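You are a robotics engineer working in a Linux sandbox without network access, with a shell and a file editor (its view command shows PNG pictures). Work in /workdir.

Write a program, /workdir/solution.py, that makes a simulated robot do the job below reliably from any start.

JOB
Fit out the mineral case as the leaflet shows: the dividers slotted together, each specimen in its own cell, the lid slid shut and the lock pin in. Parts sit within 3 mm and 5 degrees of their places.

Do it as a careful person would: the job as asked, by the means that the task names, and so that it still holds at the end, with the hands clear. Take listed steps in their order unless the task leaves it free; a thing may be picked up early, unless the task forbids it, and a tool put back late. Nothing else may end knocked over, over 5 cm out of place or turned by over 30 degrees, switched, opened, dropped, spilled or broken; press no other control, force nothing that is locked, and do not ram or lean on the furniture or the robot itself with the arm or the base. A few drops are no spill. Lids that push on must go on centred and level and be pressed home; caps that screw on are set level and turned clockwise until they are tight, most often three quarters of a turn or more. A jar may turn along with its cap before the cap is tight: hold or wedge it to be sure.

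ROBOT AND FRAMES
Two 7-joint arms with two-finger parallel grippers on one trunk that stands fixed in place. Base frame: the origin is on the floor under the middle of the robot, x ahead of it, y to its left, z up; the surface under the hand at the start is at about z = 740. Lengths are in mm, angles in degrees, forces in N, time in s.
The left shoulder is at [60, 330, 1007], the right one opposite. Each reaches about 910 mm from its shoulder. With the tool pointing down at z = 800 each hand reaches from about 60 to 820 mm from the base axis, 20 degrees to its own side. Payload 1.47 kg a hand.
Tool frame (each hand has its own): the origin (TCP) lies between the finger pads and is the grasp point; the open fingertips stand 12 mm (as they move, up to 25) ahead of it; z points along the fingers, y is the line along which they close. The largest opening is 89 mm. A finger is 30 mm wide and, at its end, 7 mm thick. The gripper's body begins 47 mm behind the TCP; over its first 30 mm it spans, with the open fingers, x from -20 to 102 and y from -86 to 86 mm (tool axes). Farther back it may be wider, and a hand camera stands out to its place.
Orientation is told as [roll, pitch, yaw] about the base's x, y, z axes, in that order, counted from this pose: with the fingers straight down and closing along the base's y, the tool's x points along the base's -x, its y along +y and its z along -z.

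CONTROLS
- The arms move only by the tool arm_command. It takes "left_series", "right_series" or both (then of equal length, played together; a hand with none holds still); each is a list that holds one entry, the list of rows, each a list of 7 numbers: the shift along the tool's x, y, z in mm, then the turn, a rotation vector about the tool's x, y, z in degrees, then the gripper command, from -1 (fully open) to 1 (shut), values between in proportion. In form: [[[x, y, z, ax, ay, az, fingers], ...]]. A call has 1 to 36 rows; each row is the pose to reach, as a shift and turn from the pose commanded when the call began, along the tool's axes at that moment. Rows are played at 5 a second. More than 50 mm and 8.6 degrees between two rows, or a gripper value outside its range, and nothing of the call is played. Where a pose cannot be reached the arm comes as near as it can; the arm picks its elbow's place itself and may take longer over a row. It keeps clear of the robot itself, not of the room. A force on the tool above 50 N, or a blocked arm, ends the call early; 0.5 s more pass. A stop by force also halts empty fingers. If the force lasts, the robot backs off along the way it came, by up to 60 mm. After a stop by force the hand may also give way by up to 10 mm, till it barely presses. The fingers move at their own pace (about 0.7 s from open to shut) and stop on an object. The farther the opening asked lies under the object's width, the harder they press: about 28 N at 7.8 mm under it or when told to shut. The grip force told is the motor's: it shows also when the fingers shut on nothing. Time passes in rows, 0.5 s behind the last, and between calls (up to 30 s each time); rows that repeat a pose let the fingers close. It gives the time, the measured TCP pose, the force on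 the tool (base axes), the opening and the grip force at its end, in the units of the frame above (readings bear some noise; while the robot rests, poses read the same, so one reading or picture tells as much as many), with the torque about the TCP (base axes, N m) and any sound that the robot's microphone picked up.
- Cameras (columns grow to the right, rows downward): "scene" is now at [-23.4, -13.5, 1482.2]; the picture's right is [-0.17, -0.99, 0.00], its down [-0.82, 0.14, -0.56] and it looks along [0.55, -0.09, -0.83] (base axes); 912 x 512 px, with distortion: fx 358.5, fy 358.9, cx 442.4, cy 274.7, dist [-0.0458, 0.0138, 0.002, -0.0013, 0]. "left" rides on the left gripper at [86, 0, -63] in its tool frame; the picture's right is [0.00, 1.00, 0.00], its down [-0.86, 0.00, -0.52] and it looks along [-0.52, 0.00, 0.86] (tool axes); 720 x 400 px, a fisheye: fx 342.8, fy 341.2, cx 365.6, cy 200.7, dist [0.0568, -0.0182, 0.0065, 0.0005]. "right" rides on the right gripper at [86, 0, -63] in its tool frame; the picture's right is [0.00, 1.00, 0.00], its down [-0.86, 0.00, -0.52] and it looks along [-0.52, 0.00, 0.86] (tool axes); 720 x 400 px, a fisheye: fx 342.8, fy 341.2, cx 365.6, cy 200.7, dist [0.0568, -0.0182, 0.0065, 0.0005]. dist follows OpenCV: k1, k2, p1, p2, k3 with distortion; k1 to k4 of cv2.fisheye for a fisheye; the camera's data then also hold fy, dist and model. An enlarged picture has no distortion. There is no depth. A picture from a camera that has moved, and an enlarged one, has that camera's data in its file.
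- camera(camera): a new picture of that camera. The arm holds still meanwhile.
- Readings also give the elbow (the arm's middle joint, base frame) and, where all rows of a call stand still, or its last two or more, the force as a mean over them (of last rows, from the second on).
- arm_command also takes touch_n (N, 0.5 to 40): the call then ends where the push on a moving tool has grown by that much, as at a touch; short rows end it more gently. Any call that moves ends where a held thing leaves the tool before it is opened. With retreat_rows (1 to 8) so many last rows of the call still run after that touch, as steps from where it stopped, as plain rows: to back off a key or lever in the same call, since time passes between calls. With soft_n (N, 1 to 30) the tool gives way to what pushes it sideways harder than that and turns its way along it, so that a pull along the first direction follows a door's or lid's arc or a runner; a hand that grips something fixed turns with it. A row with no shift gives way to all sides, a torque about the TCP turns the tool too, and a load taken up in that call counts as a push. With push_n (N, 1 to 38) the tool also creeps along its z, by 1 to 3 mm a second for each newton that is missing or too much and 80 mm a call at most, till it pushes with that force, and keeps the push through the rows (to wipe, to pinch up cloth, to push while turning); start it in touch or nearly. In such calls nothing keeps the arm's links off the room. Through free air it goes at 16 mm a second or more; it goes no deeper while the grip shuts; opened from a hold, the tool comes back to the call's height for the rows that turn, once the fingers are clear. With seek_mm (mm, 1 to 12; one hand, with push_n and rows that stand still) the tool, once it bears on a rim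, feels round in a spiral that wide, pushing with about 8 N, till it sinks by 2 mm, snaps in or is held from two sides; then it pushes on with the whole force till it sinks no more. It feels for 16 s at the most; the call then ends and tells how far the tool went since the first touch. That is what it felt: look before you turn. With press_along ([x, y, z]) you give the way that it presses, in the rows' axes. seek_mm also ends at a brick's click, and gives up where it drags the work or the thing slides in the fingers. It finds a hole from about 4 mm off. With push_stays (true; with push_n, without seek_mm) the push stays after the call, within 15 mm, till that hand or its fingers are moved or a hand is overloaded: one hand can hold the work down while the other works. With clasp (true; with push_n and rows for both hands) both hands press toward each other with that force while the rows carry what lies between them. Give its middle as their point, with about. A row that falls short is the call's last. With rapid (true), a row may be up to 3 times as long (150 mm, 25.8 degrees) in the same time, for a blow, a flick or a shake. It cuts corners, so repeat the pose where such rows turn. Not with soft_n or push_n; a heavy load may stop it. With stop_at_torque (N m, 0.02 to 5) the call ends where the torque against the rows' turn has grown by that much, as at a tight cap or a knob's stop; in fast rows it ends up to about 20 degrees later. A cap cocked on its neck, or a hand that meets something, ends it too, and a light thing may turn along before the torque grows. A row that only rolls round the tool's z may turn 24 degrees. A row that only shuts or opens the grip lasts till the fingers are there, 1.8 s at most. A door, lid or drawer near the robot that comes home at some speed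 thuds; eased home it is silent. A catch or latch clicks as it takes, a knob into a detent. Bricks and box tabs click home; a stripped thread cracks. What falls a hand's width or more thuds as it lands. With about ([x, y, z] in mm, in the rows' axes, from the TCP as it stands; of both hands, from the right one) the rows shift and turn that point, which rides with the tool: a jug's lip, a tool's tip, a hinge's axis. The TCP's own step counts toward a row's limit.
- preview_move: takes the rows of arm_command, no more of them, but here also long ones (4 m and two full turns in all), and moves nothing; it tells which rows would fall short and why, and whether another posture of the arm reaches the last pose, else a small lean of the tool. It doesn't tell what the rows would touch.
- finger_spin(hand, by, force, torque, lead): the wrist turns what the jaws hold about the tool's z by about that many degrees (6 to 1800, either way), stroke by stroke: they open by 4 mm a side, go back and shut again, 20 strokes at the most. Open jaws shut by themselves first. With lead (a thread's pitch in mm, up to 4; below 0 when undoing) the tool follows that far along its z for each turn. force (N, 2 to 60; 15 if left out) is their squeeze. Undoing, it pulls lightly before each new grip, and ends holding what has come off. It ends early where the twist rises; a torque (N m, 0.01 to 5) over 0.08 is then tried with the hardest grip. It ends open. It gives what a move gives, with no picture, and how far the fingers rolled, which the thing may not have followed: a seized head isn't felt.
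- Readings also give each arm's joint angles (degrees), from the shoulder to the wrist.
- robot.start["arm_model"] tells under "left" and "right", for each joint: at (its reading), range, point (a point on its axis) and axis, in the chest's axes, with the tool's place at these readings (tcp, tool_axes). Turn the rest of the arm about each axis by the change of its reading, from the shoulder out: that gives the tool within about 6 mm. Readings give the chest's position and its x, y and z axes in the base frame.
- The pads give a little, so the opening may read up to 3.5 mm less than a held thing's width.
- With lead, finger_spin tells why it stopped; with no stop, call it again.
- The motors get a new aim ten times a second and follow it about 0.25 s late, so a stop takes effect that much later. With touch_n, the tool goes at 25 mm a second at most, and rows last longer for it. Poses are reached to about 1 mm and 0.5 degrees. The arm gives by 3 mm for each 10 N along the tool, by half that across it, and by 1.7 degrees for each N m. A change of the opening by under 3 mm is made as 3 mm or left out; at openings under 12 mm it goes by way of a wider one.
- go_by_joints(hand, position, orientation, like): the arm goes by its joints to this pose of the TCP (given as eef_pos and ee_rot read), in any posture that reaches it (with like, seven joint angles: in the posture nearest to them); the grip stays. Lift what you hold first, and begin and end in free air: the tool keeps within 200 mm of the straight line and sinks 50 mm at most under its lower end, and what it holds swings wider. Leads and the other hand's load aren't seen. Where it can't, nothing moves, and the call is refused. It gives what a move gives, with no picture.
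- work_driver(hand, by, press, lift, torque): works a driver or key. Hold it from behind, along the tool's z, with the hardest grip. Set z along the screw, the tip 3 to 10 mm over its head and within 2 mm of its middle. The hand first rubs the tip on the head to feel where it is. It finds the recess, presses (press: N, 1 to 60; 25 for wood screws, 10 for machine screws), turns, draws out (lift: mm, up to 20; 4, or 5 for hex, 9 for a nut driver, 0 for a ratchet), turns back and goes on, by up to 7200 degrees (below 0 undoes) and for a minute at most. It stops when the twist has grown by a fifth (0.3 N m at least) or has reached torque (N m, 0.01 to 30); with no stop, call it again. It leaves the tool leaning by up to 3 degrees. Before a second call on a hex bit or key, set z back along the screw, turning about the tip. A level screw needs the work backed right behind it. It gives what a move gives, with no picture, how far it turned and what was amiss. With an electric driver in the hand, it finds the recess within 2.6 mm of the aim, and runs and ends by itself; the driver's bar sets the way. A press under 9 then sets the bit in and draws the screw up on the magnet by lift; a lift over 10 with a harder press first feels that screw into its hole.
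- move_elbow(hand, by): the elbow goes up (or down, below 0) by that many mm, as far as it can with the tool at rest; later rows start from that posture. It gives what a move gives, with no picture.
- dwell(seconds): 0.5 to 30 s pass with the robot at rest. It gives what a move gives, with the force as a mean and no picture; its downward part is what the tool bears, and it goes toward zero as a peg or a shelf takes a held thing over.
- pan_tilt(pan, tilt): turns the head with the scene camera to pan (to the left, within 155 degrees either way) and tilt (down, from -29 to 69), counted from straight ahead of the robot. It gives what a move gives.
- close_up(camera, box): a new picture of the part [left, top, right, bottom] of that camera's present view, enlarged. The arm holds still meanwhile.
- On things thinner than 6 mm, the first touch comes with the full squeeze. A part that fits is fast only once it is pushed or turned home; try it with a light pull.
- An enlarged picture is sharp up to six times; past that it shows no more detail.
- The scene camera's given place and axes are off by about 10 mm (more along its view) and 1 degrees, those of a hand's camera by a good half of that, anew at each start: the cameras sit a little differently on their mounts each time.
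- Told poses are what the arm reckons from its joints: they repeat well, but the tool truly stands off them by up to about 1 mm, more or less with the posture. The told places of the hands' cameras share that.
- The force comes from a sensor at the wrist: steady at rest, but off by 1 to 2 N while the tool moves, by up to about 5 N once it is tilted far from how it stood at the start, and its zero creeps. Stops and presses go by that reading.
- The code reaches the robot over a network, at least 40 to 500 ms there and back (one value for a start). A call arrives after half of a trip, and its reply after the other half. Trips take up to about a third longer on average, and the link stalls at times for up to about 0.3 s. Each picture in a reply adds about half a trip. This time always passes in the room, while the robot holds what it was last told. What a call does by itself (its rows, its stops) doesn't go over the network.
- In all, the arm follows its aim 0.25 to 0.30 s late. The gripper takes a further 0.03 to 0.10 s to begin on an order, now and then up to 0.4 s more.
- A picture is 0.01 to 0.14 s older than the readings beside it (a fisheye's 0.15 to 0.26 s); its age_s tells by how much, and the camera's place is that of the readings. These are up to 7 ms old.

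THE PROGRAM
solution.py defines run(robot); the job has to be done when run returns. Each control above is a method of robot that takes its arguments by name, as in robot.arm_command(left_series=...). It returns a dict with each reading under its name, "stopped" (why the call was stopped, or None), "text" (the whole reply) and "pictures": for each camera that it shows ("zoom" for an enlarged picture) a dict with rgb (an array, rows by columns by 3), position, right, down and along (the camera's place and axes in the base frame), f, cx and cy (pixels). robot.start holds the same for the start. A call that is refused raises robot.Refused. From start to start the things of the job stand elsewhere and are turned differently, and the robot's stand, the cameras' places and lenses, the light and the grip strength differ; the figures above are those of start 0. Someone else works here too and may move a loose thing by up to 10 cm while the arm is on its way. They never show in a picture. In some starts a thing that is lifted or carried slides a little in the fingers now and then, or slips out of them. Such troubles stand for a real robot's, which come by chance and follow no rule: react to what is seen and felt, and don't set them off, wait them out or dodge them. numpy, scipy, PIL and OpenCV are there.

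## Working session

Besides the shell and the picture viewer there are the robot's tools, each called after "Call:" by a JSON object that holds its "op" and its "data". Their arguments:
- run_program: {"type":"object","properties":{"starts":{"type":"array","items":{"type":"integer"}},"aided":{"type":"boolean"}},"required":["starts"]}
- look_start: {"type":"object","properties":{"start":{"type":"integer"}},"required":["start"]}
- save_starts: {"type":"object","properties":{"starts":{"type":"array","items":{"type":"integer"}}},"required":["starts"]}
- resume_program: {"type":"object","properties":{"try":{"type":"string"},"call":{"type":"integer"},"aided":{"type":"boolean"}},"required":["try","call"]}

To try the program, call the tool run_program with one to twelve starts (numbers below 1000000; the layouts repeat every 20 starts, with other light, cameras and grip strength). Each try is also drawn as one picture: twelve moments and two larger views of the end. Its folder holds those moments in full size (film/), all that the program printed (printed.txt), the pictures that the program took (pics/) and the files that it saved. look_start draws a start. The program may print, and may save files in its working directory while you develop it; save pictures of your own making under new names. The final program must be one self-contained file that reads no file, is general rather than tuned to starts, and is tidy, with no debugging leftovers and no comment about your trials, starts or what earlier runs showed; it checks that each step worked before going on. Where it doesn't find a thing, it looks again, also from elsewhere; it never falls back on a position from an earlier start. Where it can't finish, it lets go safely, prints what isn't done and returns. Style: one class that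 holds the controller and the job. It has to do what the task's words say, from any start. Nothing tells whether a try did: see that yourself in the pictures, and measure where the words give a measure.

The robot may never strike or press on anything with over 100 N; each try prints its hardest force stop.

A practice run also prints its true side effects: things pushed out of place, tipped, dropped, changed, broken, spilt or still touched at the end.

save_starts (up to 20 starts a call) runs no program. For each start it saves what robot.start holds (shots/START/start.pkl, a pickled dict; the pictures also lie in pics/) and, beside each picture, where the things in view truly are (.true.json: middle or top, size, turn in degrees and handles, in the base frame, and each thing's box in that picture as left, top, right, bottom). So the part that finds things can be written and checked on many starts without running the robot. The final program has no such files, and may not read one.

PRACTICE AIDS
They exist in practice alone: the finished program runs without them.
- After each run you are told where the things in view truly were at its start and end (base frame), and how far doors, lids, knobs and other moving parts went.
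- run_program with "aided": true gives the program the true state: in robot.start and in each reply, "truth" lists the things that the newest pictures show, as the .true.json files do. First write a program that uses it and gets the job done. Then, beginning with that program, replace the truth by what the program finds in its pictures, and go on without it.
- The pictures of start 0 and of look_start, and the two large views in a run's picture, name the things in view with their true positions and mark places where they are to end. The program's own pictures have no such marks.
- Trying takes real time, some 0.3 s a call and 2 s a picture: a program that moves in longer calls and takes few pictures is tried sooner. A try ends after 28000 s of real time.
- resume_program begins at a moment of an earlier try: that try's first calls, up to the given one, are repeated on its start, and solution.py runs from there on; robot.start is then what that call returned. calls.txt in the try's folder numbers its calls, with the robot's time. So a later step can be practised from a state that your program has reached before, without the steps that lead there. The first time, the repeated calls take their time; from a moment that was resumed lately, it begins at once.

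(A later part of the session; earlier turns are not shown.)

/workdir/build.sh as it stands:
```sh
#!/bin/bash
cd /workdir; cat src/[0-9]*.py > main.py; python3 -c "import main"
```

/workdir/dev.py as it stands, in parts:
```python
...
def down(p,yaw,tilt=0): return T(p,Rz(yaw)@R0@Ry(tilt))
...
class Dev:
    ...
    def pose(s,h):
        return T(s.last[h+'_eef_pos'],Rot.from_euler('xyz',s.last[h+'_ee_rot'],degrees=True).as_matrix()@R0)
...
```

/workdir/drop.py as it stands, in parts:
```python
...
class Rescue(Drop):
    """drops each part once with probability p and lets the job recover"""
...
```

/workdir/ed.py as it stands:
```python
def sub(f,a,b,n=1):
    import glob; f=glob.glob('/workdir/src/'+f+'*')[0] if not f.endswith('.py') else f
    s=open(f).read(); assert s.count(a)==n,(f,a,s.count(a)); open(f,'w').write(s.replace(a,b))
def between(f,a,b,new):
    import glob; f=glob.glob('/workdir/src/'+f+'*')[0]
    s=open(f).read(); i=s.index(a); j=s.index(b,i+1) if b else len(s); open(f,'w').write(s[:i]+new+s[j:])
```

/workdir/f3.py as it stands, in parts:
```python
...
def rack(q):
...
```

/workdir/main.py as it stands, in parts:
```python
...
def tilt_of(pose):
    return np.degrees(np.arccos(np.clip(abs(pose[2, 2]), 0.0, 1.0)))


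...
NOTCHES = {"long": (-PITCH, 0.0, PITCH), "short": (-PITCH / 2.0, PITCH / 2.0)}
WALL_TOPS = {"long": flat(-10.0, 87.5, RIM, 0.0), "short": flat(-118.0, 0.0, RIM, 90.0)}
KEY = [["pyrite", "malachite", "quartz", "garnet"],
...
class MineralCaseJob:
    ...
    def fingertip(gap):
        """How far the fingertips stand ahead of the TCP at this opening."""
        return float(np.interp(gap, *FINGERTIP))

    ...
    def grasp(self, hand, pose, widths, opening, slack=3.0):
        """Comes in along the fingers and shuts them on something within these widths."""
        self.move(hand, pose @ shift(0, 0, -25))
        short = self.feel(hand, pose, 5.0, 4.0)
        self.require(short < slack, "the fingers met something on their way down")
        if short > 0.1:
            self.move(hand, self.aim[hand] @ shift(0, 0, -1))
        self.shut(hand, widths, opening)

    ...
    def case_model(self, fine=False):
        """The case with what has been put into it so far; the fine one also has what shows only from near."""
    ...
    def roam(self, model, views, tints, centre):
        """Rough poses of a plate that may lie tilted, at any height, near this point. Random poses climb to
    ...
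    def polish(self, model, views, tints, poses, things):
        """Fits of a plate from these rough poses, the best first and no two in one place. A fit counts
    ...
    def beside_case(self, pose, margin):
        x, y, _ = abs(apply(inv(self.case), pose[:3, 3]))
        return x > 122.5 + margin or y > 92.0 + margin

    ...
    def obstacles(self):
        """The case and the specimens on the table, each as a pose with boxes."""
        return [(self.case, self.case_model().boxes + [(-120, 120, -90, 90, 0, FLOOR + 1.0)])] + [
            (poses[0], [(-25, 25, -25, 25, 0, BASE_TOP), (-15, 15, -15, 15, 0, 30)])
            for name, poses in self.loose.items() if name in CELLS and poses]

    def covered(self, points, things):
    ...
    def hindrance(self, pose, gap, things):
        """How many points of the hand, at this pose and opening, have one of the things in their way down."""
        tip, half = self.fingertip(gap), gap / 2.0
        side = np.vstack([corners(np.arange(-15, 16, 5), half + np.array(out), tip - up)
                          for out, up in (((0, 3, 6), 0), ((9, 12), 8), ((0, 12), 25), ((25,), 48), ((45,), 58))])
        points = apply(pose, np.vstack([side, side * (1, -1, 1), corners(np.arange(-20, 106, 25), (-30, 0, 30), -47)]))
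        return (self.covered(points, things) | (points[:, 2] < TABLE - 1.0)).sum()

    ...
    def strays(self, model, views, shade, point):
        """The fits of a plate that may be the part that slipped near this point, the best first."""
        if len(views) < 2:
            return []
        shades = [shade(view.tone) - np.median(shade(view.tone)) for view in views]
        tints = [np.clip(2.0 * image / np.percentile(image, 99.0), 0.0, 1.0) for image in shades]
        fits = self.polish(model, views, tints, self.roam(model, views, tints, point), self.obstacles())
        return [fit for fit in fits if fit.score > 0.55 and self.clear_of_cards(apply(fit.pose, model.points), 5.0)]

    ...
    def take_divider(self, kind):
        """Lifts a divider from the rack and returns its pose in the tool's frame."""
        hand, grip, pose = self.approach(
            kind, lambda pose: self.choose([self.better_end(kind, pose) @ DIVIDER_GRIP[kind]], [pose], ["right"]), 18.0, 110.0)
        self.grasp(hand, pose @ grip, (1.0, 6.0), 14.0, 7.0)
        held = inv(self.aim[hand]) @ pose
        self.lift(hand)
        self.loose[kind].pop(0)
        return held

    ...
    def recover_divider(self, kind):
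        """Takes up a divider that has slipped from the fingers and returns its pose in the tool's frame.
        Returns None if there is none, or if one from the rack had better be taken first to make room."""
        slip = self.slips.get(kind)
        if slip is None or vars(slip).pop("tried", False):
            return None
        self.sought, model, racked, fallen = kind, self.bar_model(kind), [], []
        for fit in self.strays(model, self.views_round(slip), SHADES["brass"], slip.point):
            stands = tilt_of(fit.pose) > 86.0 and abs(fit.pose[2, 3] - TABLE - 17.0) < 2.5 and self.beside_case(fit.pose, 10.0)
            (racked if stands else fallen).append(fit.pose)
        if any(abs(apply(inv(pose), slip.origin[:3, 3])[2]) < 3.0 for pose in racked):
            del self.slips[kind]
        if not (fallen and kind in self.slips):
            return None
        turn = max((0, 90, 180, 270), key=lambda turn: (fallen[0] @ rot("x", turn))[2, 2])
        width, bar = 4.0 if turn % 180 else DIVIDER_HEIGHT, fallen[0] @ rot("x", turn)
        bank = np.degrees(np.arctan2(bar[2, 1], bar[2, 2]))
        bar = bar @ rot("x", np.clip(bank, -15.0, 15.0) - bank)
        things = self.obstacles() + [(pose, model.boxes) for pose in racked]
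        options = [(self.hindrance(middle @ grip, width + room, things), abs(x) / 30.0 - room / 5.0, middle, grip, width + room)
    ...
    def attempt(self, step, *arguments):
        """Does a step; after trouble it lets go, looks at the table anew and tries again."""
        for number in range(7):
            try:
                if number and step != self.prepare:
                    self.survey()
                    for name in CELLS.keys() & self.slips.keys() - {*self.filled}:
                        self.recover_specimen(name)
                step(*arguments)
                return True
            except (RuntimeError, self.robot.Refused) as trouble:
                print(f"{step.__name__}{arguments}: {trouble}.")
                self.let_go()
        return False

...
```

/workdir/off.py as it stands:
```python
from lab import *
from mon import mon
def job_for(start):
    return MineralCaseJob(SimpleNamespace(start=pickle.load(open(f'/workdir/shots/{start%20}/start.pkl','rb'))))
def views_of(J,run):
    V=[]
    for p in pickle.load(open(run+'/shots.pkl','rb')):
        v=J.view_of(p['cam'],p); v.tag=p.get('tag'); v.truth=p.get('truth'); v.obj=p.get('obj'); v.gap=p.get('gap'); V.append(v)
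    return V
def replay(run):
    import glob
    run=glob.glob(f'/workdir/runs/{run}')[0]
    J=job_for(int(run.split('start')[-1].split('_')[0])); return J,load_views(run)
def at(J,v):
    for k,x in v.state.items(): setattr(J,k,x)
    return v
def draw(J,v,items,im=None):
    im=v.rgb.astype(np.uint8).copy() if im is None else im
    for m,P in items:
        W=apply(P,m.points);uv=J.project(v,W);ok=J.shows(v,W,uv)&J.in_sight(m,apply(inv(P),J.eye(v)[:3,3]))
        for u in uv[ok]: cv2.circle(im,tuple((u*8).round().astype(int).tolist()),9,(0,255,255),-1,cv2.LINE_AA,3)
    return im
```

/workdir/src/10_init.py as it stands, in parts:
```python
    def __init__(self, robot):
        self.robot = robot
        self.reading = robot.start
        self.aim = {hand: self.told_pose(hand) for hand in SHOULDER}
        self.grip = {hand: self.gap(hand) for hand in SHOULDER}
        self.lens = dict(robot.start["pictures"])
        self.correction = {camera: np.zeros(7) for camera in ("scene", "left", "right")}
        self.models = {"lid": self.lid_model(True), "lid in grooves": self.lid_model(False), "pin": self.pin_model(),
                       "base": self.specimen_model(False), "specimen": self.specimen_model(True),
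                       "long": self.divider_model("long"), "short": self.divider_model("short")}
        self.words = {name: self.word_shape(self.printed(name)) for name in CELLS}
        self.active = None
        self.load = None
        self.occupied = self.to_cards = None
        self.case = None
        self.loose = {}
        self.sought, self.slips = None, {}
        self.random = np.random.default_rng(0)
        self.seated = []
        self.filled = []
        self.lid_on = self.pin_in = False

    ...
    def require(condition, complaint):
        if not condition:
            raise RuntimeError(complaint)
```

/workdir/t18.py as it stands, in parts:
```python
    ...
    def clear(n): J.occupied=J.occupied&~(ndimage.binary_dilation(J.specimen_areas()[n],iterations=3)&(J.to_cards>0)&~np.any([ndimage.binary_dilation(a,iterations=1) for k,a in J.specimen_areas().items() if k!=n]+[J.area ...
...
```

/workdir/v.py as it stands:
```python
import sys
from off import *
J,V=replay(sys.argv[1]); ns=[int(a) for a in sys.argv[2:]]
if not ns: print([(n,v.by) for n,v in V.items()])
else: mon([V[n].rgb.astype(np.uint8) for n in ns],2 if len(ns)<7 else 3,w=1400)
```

```bash
cd /workdir && cat src/70_case.py; cat lab.py
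```

```text
    # ---------------------------------------------------------------- the case

    def prepare(self):
        """Finds the case, calibrates all three cameras on it and surveys the table."""
        for hand in reversed(SHOULDER):
            self.go_by_joints(hand, *PARKED[hand])
        self.active = None
        self.robot.pan_tilt(pan=-6.0, tilt=54.0)
        self.lens["scene"] = self.robot.camera(camera="scene")["pictures"]["scene"]
        model = self.case_model()
        found = self.search(model, self.table_views(), flat(520.0, -100.0, TABLE, 0.0), (300.0, 500.0),
                            np.arange(0, 180, 2), 2.5, 3, 120.0)
        for pose in (candidate.pose @ rot("z", turn) for candidate in found for turn in (180, 0, 180, 0)):
            self.case = pose
            if self.calibrate("right"):
                break
        else:
            raise RuntimeError("the case is nowhere to be seen")
        self.require(self.calibrate("left") or self.calibrate("left"), "the left camera does not see the case")
        self.park()
        view = self.look("scene", apply(self.case, CASE_OUTLINE), 30.0)
        fit = self.sight_case(view, self.case, 50.0, (-20, -10, 0, 10, 20))
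        self.require(fit.score > 0.5, "the scene camera does not see the case")
        self.adjust_camera("scene", model, self.case, [(view, fit)], (0, 0, 0, 0, 0, 0), (10, 10, 15, 1, 1, 1, 0.3))
        self.survey()

    def sight_case(self, view, pose, span, heights):
        """The case as a camera sees it whose place is not yet known exactly."""
        return max((self.find(self.case_model(), [view], pose @ shift(0, 0, height), span, np.arange(-4, 4.1, 1),
                              1.5, 4, NEARLY_LEVEL) for height in heights), key=lambda fit: fit.score)

    def lacks_hole(self, view, case):
        """The case's ends are much alike, but only one has the lock's dark hole."""
        rgb, shown = self.sample(view, self.lattice(case, HOLE_X + np.array([-1.5, 0.0, 1.5]), [-6.5, 0.0, 6.5], LEDGE))
        before, middle, after = rgb.sum(-1) + 10.0
        return shown.all() and (middle > 0.72 * np.minimum(before, after)).all()

    def calibrate(self, hand):
        """Looks at the case from five sides and corrects the hand's camera so that they agree."""
        self.use(hand)
        model, case, sightings = self.case_model(), self.case, []
        for distance, turn, side in ((200, 0, -60), (200, 0, 60), (160, 80, 0), (160, -80, 0), (130, 0, 0)):
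            if (pose := self.viewpoint(hand, case[:3, 3], distance, turn, side)) is None:
                continue
            if not self.travel(hand, pose, CRUISE, FULL_GAP) and norm((self.aim[hand] - pose)[:3, 3]) > 40.0:
                continue
            view = self.look(hand, apply(case, 1.2 * CASE_OUTLINE + (0, 0, RIM)))
            if sightings:
                fit = self.sight_case(view, case, 30.0, (-1.5, 1.5))
            else:
                rough = self.search(model, [view], case, 110.0, np.arange(-4, 4.1, 2), 2.5)[0].pose
                fit = self.sight_case(view, rough, 25.0, np.arange(-18.0, 18.1, 4.5))
            if fit.score > 0.6 and not self.lacks_hole(view, fit.pose):
                case = flat(*fit.pose[:3, 3], yaw_of(fit.pose))
                sightings.append((view, fit))
            elif not sightings:
                return False
        if len(sightings) < 4:
            return False
        self.case = flat(*case[:2, 3], TABLE, yaw_of(case))
        for _ in range(2):
            self.case = self.adjust_camera(hand, model, self.case, sightings, (30, 30, 0, 0, 0, 5), (6, 6, 6, 1, 1, 1, 1))
            sightings = [(view, self.track(model, self.case, [view], (1, 1, 1, 0.3, 0.3, 0.3), 1.5)) for view, _ in sightings]
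        if all(fit.score > 0.6 and norm(step_of(inv(self.case) @ fit.pose)) < 2.5 for _, fit in sightings):
            return True
        self.correction[hand] = np.zeros(7)
        return False

    def refit_case(self, view):
        """Follows a small shift of the case. Tells whether the view shows it there."""
        model = self.case_model(True)
        fit = max((self.track(model, self.case @ shift(*start), [view], FLAT_ON_TABLE, 2.5)
                   for start in corners((0, -3.5, 3.5), (0, -3.5, 3.5))),
                  key=lambda fit: fit.score - 0.005 * norm((fit.pose - self.case)[:2, 3]))
        if fit.score > 0.5:
            self.case = flat(*fit.pose[:2, 3], TABLE, yaw_of(fit.pose))
        return fit.score > 0.5

    def locate_case(self, hand):
        """Looks from high up for a case that has been shifted."""
        pose = self.viewpoint(hand, self.case[:3, 3], 210.0)
        self.require(pose is not None, "the case is out of sight")
        self.go(hand, pose)
        fit = self.find(self.case_model(), [self.look(hand)], self.case, 120.0, np.arange(-30, 31, 2), 2.0)
        self.require(fit.score > 0.5, "the case is not where it was")
        self.case = fit.pose

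    def bring_case(self, suitable):
        """Slides the case over the felt, if need be, till it stands where suitable(case, spare) holds."""
        for _ in range(8):
            if suitable(self.case, 0.0):
                return
            self.survey()
            path = self.plan_slide(suitable)
            swept = np.any([self.area(pose, 135.0, 105.0) for pose in path[2:]], 0)
            in_the_way = [name for name, area in self.specimen_areas().items()
                          if (area & swept & ~self.area(self.case, 140.0, 110.0)).any()]
            for name in in_the_way:
                self.relay(name, *self.approach(name, lambda pose: self.choose(SPECIMEN_GRIPS, [pose]), 46.0, 65.0), swept)
            self.slide_case(path)
        raise RuntimeError("the case could not be brought within reach")

    def plan_slide(self, suitable):
        """The cheapest path to a suitable pose, in steps of 10 mm and 6 degrees. It keeps to bare
        felt, but at a price it crosses specimens, which can be moved, and the strip that the case hides."""
        own = self.area(self.case, 140.0, 110.0)
        eye = np.array(self.lens["scene"]["position"])
        shadow = shift(*(self.case[:2, 3] - eye[:2]) * RIM / (eye[2] - TABLE - RIM), 0.0) @ self.case
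        doubtful = np.any([self.area(shadow, 148.0, 115.0) & (self.to_cards > 50.0), *self.specimen_areas().values()], 0)
        fixed = self.occupied & ~own & ~ndimage.binary_dilation(doubtful, iterations=2)
        turns, steps = np.arange(-180.0, 181.0, 6.0), np.arange(-300.0, 301.0, 10.0)
        places = self.lattice(shift(*self.case[:3, 3]), steps, steps)
        reach = np.arange(-170.0, 171.0, 5.0)
        cost = []
        for turn in turns:
            local = self.lattice(rot("z", -yaw_of(self.case) - turn), reach, reach)
            footprint = ((abs(local[..., 0]) < 132.0) & (abs(local[..., 1]) < 101.0)).astype(np.float32)
            blocked, hindered = (self.map_at(cv2.filter2D(layer.astype(np.float32), -1, footprint), places) > 0.5
                                 for layer in (fixed, doubtful & ~own))
            cost.append(1.0 + 10.0 * hindered + 1e4 * blocked)
        cost = np.array(cost)
        index = np.arange(cost.size).reshape(cost.shape)
        first, second = (np.concatenate([np.delete(index, end, axis).ravel() for axis in range(3)]) for end in (-1, 0))
        graph = csr_matrix((cost.flat[first] + cost.flat[second], (first, second)), (cost.size, cost.size))
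        distance, before = csgraph.dijkstra(graph, False, cost.size // 2, True, limit=5e3)

        def state(node):
            turn, row, column = np.unravel_index(node, cost.shape)
            return np.r_[places[row, column], yaw_of(self.case) + turns[turn]]

        goals = index[::2, ::2, ::2][np.isfinite(distance).reshape(cost.shape)[::2, ::2, ::2]]
        nodes = [next((node for node in goals[np.argsort(distance[goals])] if suitable(flat(*state(node)), 15.0)), None)]
        self.require(nodes[0] is not None, "there is no room to slide the case to")
        while before[nodes[0]] >= 0:
            nodes.insert(0, before[nodes[0]])
        states = np.pad([state(node) for node in nodes], ((1, 1), (0, 0)), "edge")
        return [flat(*smooth) for smooth in ndimage.uniform_filter1d(states, 3, 0, mode="nearest")]

    def slide_case(self, path):
        """Pinches a wall and takes the case along the path for as long as that grip can follow."""
        def steps(option):
            hand, grip = option
            return next((k for k, pose in enumerate(path) if not self.usable(hand, pose @ grip, 3.0)), len(path))

        hand, grip = max(((hand, grip) for hand in SHOULDER for grip in WALL_GRIPS), key=steps)
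        path = path[:steps((hand, grip))]
        self.require(len(path) > 2, "no wall of the case is within reach")
        self.go(hand, self.case @ grip @ shift(0, 0, -70), 25.0)
        view = self.look(hand)
        fit = self.find(self.case_model(), [view], self.case, 10.0, (-2, -1, 0, 1, 2), 1.0)
        self.require(fit.score > 0.5, "the case is not where it was")
        self.grasp(hand, fit.pose @ grip, (4.0, 13.0), 25.0)
        self.load = None
        arrived = self.move(hand, *(pose @ grip for pose in path), stride=7.0, turn=3.0)
        self.case = self.aim[hand] @ inv(grip)
        self.case = flat(*self.case[:2, 3], TABLE, yaw_of(self.case))
        self.release(hand, 25.0)
        self.locate_case(hand)
        self.require(arrived, "the case stuck on its way")

    def fillable(self, case, spare):
        """Whether the right hand reaches all cells."""
        return all(self.choose(SQUARE_GRIPS, [case @ cell], ["right"], spare) for cell in CELLS.values())

    def lid_way(self, case):
        return [case @ shift(x, 0.0, LEDGE) for x in (240.0, 120.0, 0.0)]

    def closable(self, case, spare):
        """Whether a hand can take the lid from where it lies and slide it in, and the pin can follow."""
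        outline = apply(case, corners((122.5, 240.0, 365.0), (-86, 86), LEDGE))
        front = MAP_X[np.argmin(self.occupied.all(0))]
        return (outline[:, 0].min() > front - 60.0 + spare and self.clear_of_cards(outline, 20.0 + spare)
                and any(self.can_lean(hand, case @ PIN_SEAT, spare) for hand in SHOULDER)
                and any(self.choose([grip], self.loose["lid"][:1], [hand])
                        and self.choose([grip], self.lid_way(case), [hand], spare)
                        for grip in LID_GRIPS for hand in SHOULDER))

    def align(self, hand, seat, held, height, measure):
        """Carries the load to that height over its seat in the case and finds both again.
        measure(view, pose) tells the load's true pose. Returns its pose in the tool's frame."""
        for _ in range(3):
            self.carry(hand, shift(0, 0, height) @ self.case @ seat @ inv(held))
            view = self.look(hand, apply(self.aim[hand], [(92, 0, 11), (-50, 0, 11), (20, 80, 40), (20, -80, 40)]), 0.0)
            if self.refit_case(view):
                return inv(view.tool) @ measure(view, view.tool @ held)
            self.locate_case(hand)
        raise RuntimeError("the case is not to be seen under the hand")

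import sys,time,pickle,traceback,os,copy; sys.path.insert(0,'/workdir')
import main
from main import *
np.set_printoptions(suppress=True,precision=2,linewidth=200)
def ps(P): return 'None' if P is None else '(%.1f %.1f %.1f | yaw %.2f tilt %.1f)'%(*P[:3,3],yaw_of(P),tilt_of(P))
STATE=('correction','active','load','occupied','to_cards','case','loose','seated','filled','lid_on','pin_in','grip','slips','sought')
class Tap:
    def __init__(s,robot): s.r=robot; s.n=0; s.f=open('log.txt','w',buffering=1); s.start=robot.start; s.Refused=robot.Refused; s.truth=robot.start.get('truth')
    def __getattr__(s,name):
        def call(**kw):
            s.n+=1; arg=' '.join('%s=%s'%(k.replace('_series',''),len(v[0]) if k.endswith('series') else (np.round(v,1).tolist() if isinstance(v,(list,float)) else v)) for k,v in kw.items() if k not in('orientation','like'))
            try: r=getattr(s.r,name)(**kw)
            except s.Refused as e: s.f.write(f'#{s.n} {name} {arg} REFUSED {e}\n'); raise
            s.truth=r.get('truth',s.truth)
            h=kw.get('hand') or ('left' if 'left_series' in kw else 'right' if 'right_series' in kw else s.job.active or 'right')
            if name=='dwell': pass
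            elif name in('camera','close_up'): s.f.write(f'#{s.n} {name} {kw["camera"]}\n')
            elif h+'_eef_pos' in r:
                ex=[x for x in r['text'].split('\n') if not x.startswith(('left_','right_','chest','head','clock','stopped','right joints','left joints'))]
                s.f.write(f"#{s.n} t{r['clock']} {name.replace('arm_command','')} {arg} -> {r[h+'_eef_pos']} {r[h+'_ee_rot']} F{r[h+'_force']} {'T'+str(r[h+'_torque']) if norm(r[h+'_force'])>2 else ''} gap {r[h+'_finger_gap']} q{np.round(r[h+'_joint angles']).astype(int).tolist()} {'STOP '+r['stopped'] if r['stopped'] else ''} {'EX '+str(ex) if ex else ''}\n")
            else: s.f.write(f"#{s.n} {name} {r['text'][:400]}\n")
            return r
        return call
class Lab(MineralCaseJob):
    def __init__(s,robot):
        if not robot.start.get('pictures',{}).keys()>={'scene','left','right'}: robot.start['pictures']={}
        super().__init__(Tap(robot)); s.robot.job=s; s.depth=0; s.skip=None; s.t0=time.time()
    def resume(s,run,call):
        st=pickle.load(open(f'/workdir/runs/{run}/state{call}.pkl','rb')); s.skip=st.pop('step'); vars(s).update(st); return s
    def log(s,*a): s.robot.f.write('   '+' '.join(ps(x) if getattr(x,'shape',0)==(4,4) else str(x) for x in a)+'\n')
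    def view_of(s,camera,picture):
        v=super().view_of(camera,picture); v.n=s.robot.n; return v
    def look(s,*a,**k):
        v=super().look(*a,**k)
        d={k:x for k,x in vars(v).items() if k not in('rgb','tone')}; d['jpg']=cv2.imencode('.jpg',v.rgb.astype(np.uint8)[...,::-1],[1,95,cv2.IMWRITE_JPEG_SAMPLING_FACTOR,cv2.IMWRITE_JPEG_SAMPLING_FACTOR_444])[1]
        d['state']={k:getattr(s,k) for k in('correction','case','seated','filled','lid_on','loose')}; d['truth']=s.robot.truth; d['by']=sys._getframe(1).f_code.co_name; d['step']=getattr(s,'step',None)
        with open('views.pkl','ab') as f: pickle.dump(d,f)
        return v
    def true(s,name): return [a for a in s.robot.truth or [] if name in a['name']]
    def fitlog(s,f,what,model,pose,a,k):
        by=sys._getframe(2).f_code.co_name; s.depth+=1
        try: r=f(*a,**k)
        finally: s.depth-=1
        if not s.depth and by not in('spot_specimens','<genexpr>','calibrate','measure') and not (by=='<listcomp>' and sys._getframe(3).f_code.co_name=='held_specimen') and by!='<listcomp>' and by not in('held_specimen','held_lid','held_divider'): s.log(what,by,ps(r.pose),'moved',step_of(inv(pose)@r.pose).round(1),'score %.2f/%d'%(r.score,r.seen))
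        return r
    def track(s,model,pose,*a,**k): return s.fitlog(super().track,'track',model,pose,(model,pose,*a),k)
    def find(s,model,views,frame,*a,**k): return s.fitlog(super().find,'find',model,frame,(model,views,frame,*a),k)
    def sight_case(s,*a): r=super().sight_case(*a); s.log('sight',r.pose,'%.2f'%r.score); return r
    def align(s,h,seat,held,*a): r=super().align(h,seat,held,*a); s.log('held moved',step_of(inv(held)@r).round(1)); return r
    def strays(s,*a):
        s.depth+=1
        try: r=super().strays(*a)
        finally: s.depth-=1
        s.log('ROAM',a[3].round(),' '.join('%.2f/%d %s %s;'%(f.score,f.seen,f.pose[:3,3].round(),Rotation.from_matrix(f.pose[:3,:3]).as_euler('xyz',degrees=True).round()) for f in r[:3])); return r
    def mineral_side(s,*a): r=super().mineral_side(*a); s.log('SIDE',r,'up' if r[2,2]>0 else 'DOWN'); return r
    def relay(s,n,h,g,p,*a,**k): s.log('relay',n,h,p@g,k); return super().relay(n,h,g,p,*a,**k)
    def held_lid(s,v,p): r=super().held_lid(v,p); s.log('held lid',step_of(inv(p)@r).round(1)); return r
    def feel(s,*a,**k): r=super().feel(*a,**k); s.log('feel',sys._getframe(1).f_code.co_name,'left %.1f'%r); return r
    def adjust_camera(s,c,*a): r=super().adjust_camera(c,*a); s.log('camera',c,s.correction[c],r); return r
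    def survey(s): super().survey(); s.log('SURVEY',s.case,{k:[p[:2,3].round().tolist() for p in v[:1]] for k,v in s.loose.items()})
    def require(s,c,msg):
        if not c: s.log('TROUBLE',msg)
        super().require(c,msg)
    def attempt(s,step,*a):
        s.step=(step.__name__,a)
        if s.skip and s.skip!=s.step: return True
        s.skip=None
        s.log('=====',step.__name__,a,'after call',s.robot.n,'real %.0f'%(time.time()-s.t0))
        pickle.dump({**{k:getattr(s,k) for k in STATE+('lens','aim')},'step':s.step},open(f'state{s.robot.n}.pkl','wb'))
        return super().attempt(step,*a)
    def run(s):
        try: super().run()
        except Exception: s.log(traceback.format_exc()); print(traceback.format_exc()[-400:]); return
        s.step=('end',()); s.look('scene',apply(s.case,1.2*CASE_OUTLINE)); c=s.true('case')
        if c:
            C=flat(*c[0]['centre'][:2],TABLE,c[0]['yaw']); out=[]
            for a in s.robot.truth[1:]:
                n=a['name'].split()[0]; p=apply(inv(C),a['centre'])
                if n in CELLS: out.append('%s %s %d'%(n[:3],(p-CELLS[n][:3,3]).round().astype(int).tolist(),wrap(a['yaw']-c[0]['yaw'])))
                else: out.append('%s %s'%(n[0],p.round().astype(int).tolist()))
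            s.log('END','; '.join(out))
def load_views(run):
    V={}
    with open(run+'/views.pkl','rb') as f:
        while True:
            try: d=pickle.load(f)
            except EOFError: break
            V[d['n']]=Lazy(**d)
    return V
class Lazy(SimpleNamespace):
    def __getattr__(v,k):
        if k=='screens': v.screens=[(v.tool,MineralCaseJob.finger_boxes(MineralCaseJob,v.gap))] if v.tool is not None else []; return v.screens
        if k not in('rgb','tone'): raise AttributeError(k)
        v.rgb=cv2.imdecode(v.jpg,1)[...,::-1].astype(np.float32); v.tone=cv2.GaussianBlur(np.sqrt(v.rgb+4.0),(0,0),0.9); return getattr(v,k)
```

```bash
cd /workdir && python3 - <<'E'
from ed import *
sub('00','''WALL_TOPS =''','''RAILS = [(x - 8, x + 8, -45, 45, -7, 7) for x in (-60, 60)]
WALL_TOPS =''')
sub('10','''        self.sought, self.slips = None, {}
''','''        self.sought, self.slips = None, {}
        self.rack, self.bumps = [], []
''')
sub('25','''        self.require(short < slack, "the fingers met something on their way down")
''','''        if short >= slack:
            half, tip = self.gap(hand) / 2.0 + 9.0, self.fingertip(self.gap(hand))
            self.bumps.append((self.aim[hand], [(-15, 15, -half, half, tip - 2.0, tip + 2.0)]))
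        self.require(short < slack, "the fingers met something on their way down")
''')
sub('60','''        """The case and the specimens on the table, each as a pose with boxes."""
        return [(self.case, self.case_model().boxes + [(-120, 120, -90, 90, 0, FLOOR + 1.0)])] + [
            (poses[0], [(-25, 25, -25, 25, 0, BASE_TOP), (-15, 15, -15, 15, 0, 30)])
            for name, poses in self.loose.items() if name in CELLS and poses]
''','''        """The case, and the lid and the specimens on the table, each as a pose with boxes."""
        boxes = {"lid": self.models["lid"].boxes,
                 **dict.fromkeys(CELLS, [(-25, 25, -25, 25, 0, BASE_TOP), (-15, 15, -15, 15, 0, 30)])}
        return [(self.case, self.case_model().boxes + [(-120, 120, -90, 90, 0, FLOOR + 1.0)])] + [
            (poses[0], boxes[name]) for name, poses in self.loose.items() if name in boxes and poses]
''')
sub('60','''        """How many points of the hand, at this pose and opening, have one of the things in their way down."""
''','''        """How many points of the hand, at this pose and opening, have something in their way down:
        one of the things, the rack's rails, or what the fingers have met before."""
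        things = things + self.rack + self.bumps
''')
sub('60','''        fits = self.polish(model, views, tints, self.roam(model, views, tints, point), self.obstacles())
''','''        seated = [(self.case @ seat, [(-DIVIDER_LENGTH[kind] / 2.0, DIVIDER_LENGTH[kind] / 2.0, -5, 5, 0, DIVIDER_HEIGHT)])
                  for kind, seat in DIVIDER_SEATS[:len(self.seated)]]
        fits = self.polish(model, views, tints, self.roam(model, views, tints, point), self.obstacles() + seated)
''')
sub('80','''        self.loose[kind].pop(0)
''','''        self.rack.append((self.loose[kind].pop(0), RAILS))
''')
sub('80','''            stands = tilt_of(fit.pose) > 86.0 and abs(fit.pose[2, 3] - TABLE - 17.0) < 2.5 and self.beside_case(fit.pose, 10.0)
            (racked if stands else fallen).append(fit.pose)
''','''            stands = tilt_of(fit.pose) > 86.0 and abs(fit.pose[2, 3] - TABLE - 17.0) < 2.5
            in_line = abs(fit.pose[:3, 0] @ self.rack[0][0][:3, 1]) < 0.05
            (racked if stands and in_line and self.beside_case(fit.pose, 10.0) else fallen).append(fit.pose)
''')
sub('80','''                step(*arguments)
                return True
''','''                step(*arguments)
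                self.bumps.clear()
                return True
''')
sub('80','for number in range(7):','for number in range(9):')
E
grep -n "self.seated" src/*.py | cut -c1-170
```

```text
src/10_init.py:20:        self.seated = []
src/40_models.py:45:        for kind, seat in (DIVIDER_SEATS[k] for k in self.seated):
src/40_models.py:56:                          if number not in self.seated]
src/60_table.py:57:        left = [kind for number, (kind, _) in enumerate(DIVIDER_SEATS) if number not in self.seated]
src/60_table.py:203:                  for kind, seat in DIVIDER_SEATS[:len(self.seated)]]
src/80_job.py:11:                self.seated.append(number)
src/80_job.py:89:        number = len(self.seated)
```

```bash
cd /workdir && sed -i "s/'slips','sought')/'slips','sought','rack','bumps')/" lab.py && ./build.sh && cat > solution.py <<'E'
import sys; sys.path.insert(0,'/workdir')
from drop import *
def run(robot): Rescue(robot,{'place_specimen':0.6},'place_specimen',window=(0.1,0.9)).run()
E
```

```text
(no output)
```

Call:
{"op": "run_program", "data": {"starts": [1,14,39], "aided": true}}

```text
start 1: the program ran to its end; ended at 1461 s after 733 calls; force stops 0; side effects: none; picture: runs/028_start1/film.png
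truly, at the start (base frame, mm): mineral case middle [599.0, -158.0, 765.0], turned -90.0 degrees; short divider middle [432.0, -458.0, 757.0], turned -98.0 degrees; short divider middle [462.0, -462.0, 757.0], turned -98.0 degrees; short divider middle [491.0, -466.0, 757.0], turned -98.0 degrees; long divider middle [521.0, -470.0, 757.0], turned -98.0 degrees; long divider middle [551.0, -474.0, 757.0], turned -98.0 degrees; pyrite specimen middle [580.0, 182.0, 755.0], turned 171.0 degrees; malachite specimen middle [455.0, -101.0, 755.0], turned 5.0 degrees; quartz specimen middle [615.0, 313.0, 755.0], turned -125.0 degrees; garnet specimen middle [774.0, -192.0, 753.0], turned -96.0 degrees; lapis specimen middle [777.0, -111.0, 754.0], turned 152.0 degrees; calcite specimen middle [673.0, 98.0, 753.0], turned -115.0 degrees; obsidian specimen middle [473.0, 194.0, 755.0], turned 81.0 degrees; sulphur specimen middle [433.0, -3.0, 755.0], turned -51.0 degrees; amethyst specimen middle [735.0, 324.0, 755.0], turned -173.0 degrees; galena specimen middle [750.0, 2.0, 754.0], turned -167.0 degrees
truly, at the end (base frame, mm): mineral case middle [601.0, -158.0, 765.0], turned -90.0 degrees; short divider middle [601.0, -209.0, 757.0], turned 0.0 degrees; short divider middle [601.0, -155.0, 757.0], turned 0.0 degrees; short divider middle [601.0, -101.0, 757.0], turned 0.0 degrees; long divider middle [628.0, -155.0, 757.0], turned 90.0 degrees; long divider middle [574.0, -155.0, 757.0], turned 90.0 degrees; pyrite specimen middle [656.0, -74.0, 762.0], turned -91.0 degrees; malachite specimen middle [655.0, -129.0, 762.0], turned -90.0 degrees; quartz specimen middle [655.0, -182.0, 762.0], turned -90.0 degrees; garnet specimen middle [655.0, -236.0, 760.0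], turned -90.0 degrees; lapis specimen middle [602.0, -74.0, 761.0], turned -90.0 degrees; calcite specimen middle [601.0, -127.0, 760.0], turned -90.0 degrees; obsidian specimen middle [601.0, -182.0, 762.0], turned -90.0 degrees; sulphur specimen middle [601.0, -237.0, 762.0], turned -91.0 degrees; amethyst specimen middle [549.0, -72.0, 762.0], turned -90.0 degrees; galena specimen middle [547.0, -128.0, 761.0], turned -90.0 degrees
place_specimen('pyrite',): it was lost on the way.
place_specimen('garnet',): it was lost on the way.
place_specimen('calcite',): it was lost on the way.
place_specimen('obsidian',): it was lost on the way.
place_specimen('galena',): it was lost on the way.
place_specimen('rhodonite',): it was lost on the way.
place_specimen('amazonite',): it was lost on the way.
Not done: the lid, the pin

start 14: the program ran to its end; ended at 1343 s after 691 calls; force stops 0; side effects: none; picture: runs/028_start14/film.png
truly, at the start (base frame, mm): mineral case middle [591.0, -205.0, 765.0], turned -91.0 degrees; short divider middle [440.0, -461.0, 757.0], turned -91.0 degrees; short divider middle [470.0, -462.0, 757.0], turned -91.0 degrees; short divider middle [500.0, -462.0, 757.0], turned -91.0 degrees; long divider middle [530.0, -463.0, 757.0], turned -91.0 degrees; long divider middle [560.0, -464.0, 757.0], turned -91.0 degrees; pyrite specimen middle [615.0, 326.0, 755.0], turned -53.0 degrees; malachite specimen middle [568.0, 102.0, 755.0], turned 94.0 degrees; quartz specimen middle [530.0, 278.0, 755.0], turned -147.0 degrees; garnet specimen middle [634.0, -11.0, 753.0], turned -92.0 degrees; lapis specimen middle [460.0, 19.0, 754.0], turned -44.0 degrees; calcite specimen middle [671.0, 81.0, 753.0], turned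 -58.0 degrees; obsidian specimen middle [523.0, 196.0, 755.0], turned -70.0 degrees; sulphur specimen middle [436.0, -92.0, 755.0], turned 83.0 degrees; amethyst specimen middle [743.0, -22.0, 755.0], turned -36.0 degrees; galena specimen middle [741.0, -245.0, 754.0], turned -43.0 degrees
truly, at the end (base frame, mm): mineral case middle [592.0, -204.0, 765.0], turned -91.0 degrees; short divider middle [591.0, -255.0, 757.0], turned -1.0 degrees; short divider middle [594.0, -147.0, 757.0], turned -1.0 degrees; short divider middle [593.0, -201.0, 757.0], turned -1.0 degrees; long divider middle [620.0, -202.0, 757.0], turned 89.0 degrees; long divider middle [565.0, -200.0, 757.0], turned 89.0 degrees; pyrite specimen middle [649.0, -122.0, 762.0], turned -92.0 degrees; malachite specimen middle [647.0, -176.0, 762.0], turned -92.0 degrees; quartz specimen middle [646.0, -230.0, 762.0], turned -91.0 degrees; garnet specimen middle [643.0, -284.0, 760.0], turned -91.0 degrees; lapis specimen middle [595.0, -120.0, 761.0], turned -92.0 degrees; calcite specimen middle [594.0, -174.0, 760.0], turned -92.0 degrees; obsidian specimen middle [592.0, -228.0, 762.0], turned -92.0 degrees; sulphur specimen middle [591.0, -283.0, 762.0], turned -92.0 degrees; amethyst specimen middle [541.0, -118.0, 762.0], turned -92.0 degrees; galena specimen middle [539.0, -173.0, 761.0], turned -92.0 degrees
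place_specimen('pyrite',): the fingers missed it.
place_specimen('garnet',): it was lost on the way.
place_specimen('lapis',): it was lost on the way.
place_specimen('calcite',): it was lost on the way.
place_specimen('sulphur',): it was lost on the way.
place_specimen('amethyst',): it was lost on the way.
Not done: the lid, the pin

start 39: the program ran to its end; ended at 1533 s after 822 calls; force stops 0; side effects: none; picture: runs/028_start39/film.png
truly, at the start (base frame, mm): mineral case middle [364.0, -158.0, 765.0], turned -179.0 degrees; short divider middle [292.0, -377.0, 757.0], turned -92.0 degrees; short divider middle [321.0, -378.0, 757.0], turned -92.0 degrees; short divider middle [351.0, -379.0, 757.0], turned -92.0 degrees; long divider middle [381.0, -380.0, 757.0], turned -92.0 degrees; long divider middle [411.0, -381.0, 757.0], turned -92.0 degrees; pyrite specimen middle [465.0, 319.0, 755.0], turned -101.0 degrees; malachite specimen middle [442.0, 232.0, 755.0], turned 40.0 degrees; quartz specimen middle [320.0, 224.0, 755.0], turned -126.0 degrees; garnet specimen middle [518.0, -2.0, 753.0], turned -108.0 degrees; lapis specimen middle [615.0, -9.0, 754.0], turned 78.0 degrees; calcite specimen middle [420.0, 48.0, 753.0], turned -114.0 degrees; obsidian specimen middle [371.0, 415.0, 755.0], turned 64.0 degrees; sulphur specimen middle [345.0, 133.0, 755.0], turned 107.0 degrees; amethyst specimen middle [570.0, 342.0, 755.0], turned -147.0 degrees; galena specimen middle [336.0, 18.0, 754.0], turned 51.0 degrees
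truly, at the end (base frame, mm): mineral case middle [365.0, -160.0, 765.0], turned -179.0 degrees; short divider middle [314.0, -161.0, 757.0], turned 90.0 degrees; short divider middle [423.0, -159.0, 757.0], turned 90.0 degrees; short divider middle [369.0, -160.0, 757.0], turned 91.0 degrees; long divider middle [368.0, -133.0, 757.0], turned 1.0 degrees; long divider middle [369.0, -187.0, 757.0], turned 1.0 degrees; pyrite specimen middle [451.0, -212.0, 762.0], turned 180.0 degrees; malachite specimen middle [396.0, -213.0, 762.0], turned -179.0 degrees; quartz specimen middle [382.0, -19.0, 751.0], turned -3.0 degrees; garnet specimen middle [518.0, -2.0, 753.0], turned -108.0 degrees; lapis specimen middle [615.0, -9.0, 754.0], turned 78.0 degrees; calcite specimen middle [420.0, 48.0, 753.0], turned -114.0 degrees; obsidian specimen middle [371.0, 415.0, 755.0], turned 64.0 degrees; sulphur specimen middle [345.0, 133.0, 755.0], turned 107.0 degrees; amethyst specimen middle [570.0, 342.0, 755.0], turned -147.0 degrees; galena specimen middle [335.0, 18.0, 754.0], turned 51.0 degrees
seat_divider(2,): it was lost as it was lifted.
place_specimen('pyrite',): it was lost on the way.
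place_specimen('malachite',): it was lost on the way.
place_specimen('quartz',): it was lost on the way.
place_specimen('quartz',): the fingers missed it.
place_specimen('quartz',): it is nowhere to be seen within reach.
place_specimen('quartz',): it is nowhere to be seen within reach.
place_specimen('quartz',): it is nowhere to be seen within reach.
place_specimen('quartz',): it is nowhere to be seen within reach.
place_specimen('quartz',): it is nowhere to be seen within reach.
place_specimen('quartz',): it is nowhere to be seen within reach.
place_specimen('quartz',): it is nowhere to be seen within reach.
Not done: quartz, garnet, lapis, calcite, obsidian, sulphur, amethyst, galena, rhodonite, amazonite, the lid, the pin
```

```bash
cd /workdir; for s in 1 14; do echo "--- $s"; grep -E "ROAM|SIDE|TROUBLE|DROP|relay|END" runs/028_start$s/log.txt | cut -c1-150; done
```

```text
--- 1
   relay pyrite left (578.5 180.0 777.4 | yaw 171.26 tilt 0.0) {}
   DROP at row 3 of 8 (533.0 149.2 845.0 | yaw 171.26 tilt 0.0)
   TROUBLE it was lost on the way
   ROAM [514. 136. 740.] 0.83/346 [673.  97. 744.] [  0.  -1. -25.];
   SIDE (673.2 96.9 739.7 | yaw -24.94 tilt 0.9) up
   relay quartz left (617.1 312.1 777.4 | yaw -124.83 tilt 0.0) {}
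   relay garnet right (775.7 -194.6 777.1 | yaw -96.35 tilt 20.0) {}
   DROP at row 4 of 11 (739.0 -266.8 845.0 | yaw -96.35 tilt 20.0)
   TROUBLE it was lost on the way
   ROAM [ 717. -310.  740.] 0.90/400 [ 750. -244.  744.] [-180.    0.  -85.];
   SIDE (749.7 -244.0 739.6 | yaw 4.96 tilt 0.5) up
   relay lapis right (773.0 -112.2 777.3 | yaw 151.64 tilt 20.0) {}
   relay calcite left (674.7 95.2 777.3 | yaw -115.05 tilt 0.0) {}
   DROP at row 6 of 10 (526.2 101.6 845.0 | yaw -115.05 tilt 0.0)
   TROUBLE it was lost on the way
   ROAM [527. 101. 740.] 0.70/387 [560. 100. 744.] [ -0.   1. 158.];
   SIDE (560.3 100.4 740.1 | yaw -22.23 tilt 0.8) up
   DROP at row 6 of 28 (491.9 131.1 845.0 | yaw 112.41 tilt 0.2)
   TROUBLE it was lost on the way
   ROAM [494. 126. 740.] 0.75/400 [504. 104. 744.] [ -0.  -0. -59.]; 0.61/83 [333. 158. 815.] [ 83.  14. -91.];
   SIDE (503.8 104.0 739.7 | yaw -149.10 tilt 0.6) up
   relay galena right (747.9 -0.6 777.5 | yaw -167.33 tilt 20.0) {}
   DROP at row 6 of 14 (620.5 71.7 845.0 | yaw -167.33 tilt 20.0)
   TROUBLE it was lost on the way
   ROAM [713.  17. 740.] 0.88/399 [731.  11. 744.] [-0.  0. 98.];
   SIDE (730.7 11.0 739.5 | yaw 8.40 tilt 0.4) up
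   relay galena left (730.0 8.6 777.5 | yaw -171.62 tilt 10.0) {}
   DROP at row 9 of 20 (539.0 88.4 845.0 | yaw 132.39 tilt 0.1)
   TROUBLE it was lost on the way
   ROAM [541.  28. 740.] 0.75/400 [612.  73. 762.] [ -55.    1. -152.];
   SIDE (613.7 69.9 763.8 | yaw -62.02 tilt 55.0) DOWN
   relay rhodonite left (602.2 91.3 778.5 | yaw -62.49 tilt 35.1) {'opening': 58.0}
   DROP at row 8 of 14 (542.1 -123.0 845.0 | yaw -113.17 tilt 0.2)
   TROUBLE it was lost on the way
   ROAM [ 544. -177.  740.] 0.80/377 [538. -99. 785.] [28. 15. 53.]; 0.55/58 [381. -68. 754.] [  25.   16. -109.];
   SIDE (535.5 -98.3 781.3 | yaw 139.64 tilt 31.6) up
   relay amazonite right (553.2 -100.4 814.3 | yaw -37.66 tilt 17.0) {'opening': 46.0}
   END s [51, 0, 17]; s [-3, 0, 17]; s [-57, 0, 17]; l [-3, 27, 17]; l [-3, -27, 17]; pyr [0, 1, 15] -1; mal [2, 0, 15] 0; qua [0, 0, 15] 0; gar [0, 0
--- 14
   relay pyrite left (616.6 327.3 777.1 | yaw -53.25 tilt 0.0) {}
   TROUBLE the fingers missed it
   relay pyrite left (527.4 357.9 777.4 | yaw -52.33 tilt 0.0) {}
   relay quartz left (531.4 275.5 777.2 | yaw -147.07 tilt 0.0) {}
   DROP at row 3 of 14 (637.4 -38.2 845.0 | yaw -91.89 tilt 0.1)
   TROUBLE it was lost on the way
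   ROAM [639. -88. 740.] 0.75/400 [637.  -9. 744.] [-1.  2. 87.]; 0.64/227 [ 742. -245.  747.] [  4.  -2. -43.]; 0.56/102 [ 597. -277.  762.] [ -2.  2
   SIDE (636.9 -9.6 740.4 | yaw -92.65 tilt 2.7) up
   DROP at row 1 of 11 (460.5 21.2 827.4 | yaw -43.38 tilt 0.2)
   TROUBLE it was lost on the way
   ROAM [490.  -9. 740.] 0.75/400 [460.  22. 744.] [ -0.   1. -51.];
   SIDE (459.8 21.6 740.2 | yaw 128.88 tilt 0.7) up
   relay calcite left (673.5 80.7 777.3 | yaw -57.72 tilt 0.0) {}
   DROP at row 2 of 7 (655.5 60.8 845.0 | yaw -57.72 tilt 0.0)
   TROUBLE it was lost on the way
   ROAM [638.  40. 740.] 0.74/400 [673.  79. 744.] [   0.   -0. -144.];
   SIDE (673.0 78.7 740.2 | yaw -53.52 tilt 0.2) up
   relay calcite left (675.1 80.1 776.9 | yaw -53.50 tilt 0.0) {}
   DROP at row 8 of 28 (473.5 -139.5 845.0 | yaw 129.82 tilt 0.1)
   TROUBLE it was lost on the way
   ROAM [ 467. -132.  740.] 0.76/369 [ 462. -135.  744.] [ -1.  -1. -79.];
   SIDE (462.2 -135.4 740.1 | yaw -78.75 tilt 1.0) up
   relay amethyst left (742.2 -18.8 777.5 | yaw 144.10 tilt 20.0) {}
   DROP at row 1 of 9 (742.2 -18.8 845.0 | yaw 144.10 tilt 20.0)
   TROUBLE it was lost on the way
   ROAM [692.  -7. 740.] 0.75/400 [747. -10. 744.] [   1.    0. -178.];
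   SIDE (747.1 -10.1 740.1 | yaw -88.39 tilt 0.5) up
   relay amethyst right (744.7 -8.2 777.7 | yaw -178.32 tilt 20.0) {}
   relay amazonite left (596.4 194.9 777.2 | yaw 12.21 tilt 0.0) {}
   END s [51, 0, 17]; s [-57, 1, 17]; s [-3, 1, 17]; l [-2, 28, 17]; l [-4, -27, 17]; pyr [2, 2, 15] -1; mal [2, 1, 15] -1; qua [2, 0, 15] 0; gar [2, 
```

```bash
cd /workdir && grep -nE "=====|ROAM|SIDE|TROUBLE|DROP|relay" runs/028_start39/log.txt | cut -c1-190 | head -50
```

```text
1:   ===== prepare () after call 0 real 0
69:   ===== seat_divider (0,) after call 59 real 93
89:   ===== seat_divider (1,) after call 76 real 118
107:   ===== seat_divider (2,) after call 91 real 142
116:   TROUBLE it was lost as it was lifted
140:   ROAM [ 322. -385.  740.] 0.71/596 [ 353. -379.  758.] [90. -0. 87.]; 0.67/596 [ 323. -378.  757.] [-89.   0.  87.]; 0.66/596 [ 293. -376.  757.] [90.  0. 87.];
158:   ===== seat_divider (3,) after call 138 real 268
176:   ===== seat_divider (4,) after call 153 real 292
194:   ===== place_specimen ('pyrite',) after call 168 real 317
209:   DROP at row 13 of 22 (457.7 -5.1 845.0 | yaw -148.61 tilt 0.1)
212:   TROUBLE it was lost on the way
236:   ROAM [455. -63. 740.] 0.79/357 [448. -26. 744.] [ -1.  -2. 145.];
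237:   SIDE (447.5 -26.2 740.0 | yaw 144.82 tilt 2.3) up
265:   ===== place_specimen ('malachite',) after call 232 real 432
280:   DROP at row 2 of 22 (439.2 233.3 845.0 | yaw 39.48 tilt 0.2)
283:   TROUBLE it was lost on the way
307:   ROAM [434. 184. 740.] 0.82/400 [427. 241. 744.] [ 1. -0. 21.]; 0.56/95 [626. 209. 777.] [ 174.  -34. -157.];
308:   SIDE (426.6 240.6 740.4 | yaw 110.56 tilt 0.8) up
336:   ===== place_specimen ('quartz',) after call 296 real 544
347:   DROP at row 11 of 19 (336.1 -38.2 845.0 | yaw -160.25 tilt 0.1)
350:   TROUBLE it was lost on the way
374:   ROAM [338. -97. 740.] 0.71/99 [ 481. -136.  870.] [ 66. -81. 114.]; 0.68/378 [338.  18. 744.] [ -1.   0. 141.];
375:   SIDE (485.2 -135.8 870.5 | yaw -7.89 tilt 86.3) DOWN
377:   relay quartz right (465.6 -132.8 891.2 | yaw 1.87 tilt 25.1) {'opening': 58.0}
382:   TROUBLE the fingers missed it
406:   ROAM [338. -97. 740.] 0.64/378 [338.  17. 745.] [   0.    1. -129.]; 0.61/85 [ 364. -242.  883.] [ -85.   10. -179.]; 0.59/81 [ 482. -154.  853.] [89. 21. 90.];
407:   SIDE (338.5 17.4 740.7 | yaw 50.63 tilt 0.8) up
```

```bash
cd /workdir && sed -n 347,376p runs/028_start39/log.txt | grep -E "close_up right|SURVEY" | cut -c1-600; sed -n 383,408p runs/028_start39/log.txt | grep -E "close_up right|SURVEY" | cut -c1-600
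```

```text
   SURVEY (366.9 -159.5 740.0 | yaw -179.38 tilt 0.0) {'lid': [[558.0, -428.0]], 'pin': [[360.0, -558.0]], 'garnet': [[519.0, -2.0]], 'sulphur': [[346.0, 135.0]], 'calcite': [[419.0, 50.0]], 'quartz': [[335.0, 19.0]], 'lapis': [[616.0, -8.0]], 'amethyst': [[571.0, 345.0]], 'obsidian': [[370.0, 417.0]], 'amazonite': [[585.0, 215.0]], 'rhodonite': [[295.0, 321.0]], 'galena': [[385.0, -16.0]]}
#323 close_up right
#326 close_up right
#329 close_up right
#332 close_up right
   SURVEY (366.9 -159.5 740.0 | yaw -179.38 tilt 0.0) {'lid': [[558.0, -428.0]], 'pin': [[360.0, -558.0]], 'garnet': [[519.0, -2.0]], 'sulphur': [[346.0, 135.0]], 'calcite': [[419.0, 50.0]], 'quartz': [[335.0, 19.0]], 'lapis': [[616.0, -8.0]], 'amethyst': [[571.0, 345.0]], 'obsidian': [[370.0, 417.0]], 'amazonite': [[585.0, 215.0]], 'rhodonite': [[295.0, 321.0]], 'galena': [[385.0, -16.0]]}
#352 close_up right
#355 close_up right
#358 close_up right
#361 close_up right
```

```bash
cd /workdir && python3 v.py 028_start39 323 326 329 332
```

```text
(no output)
```

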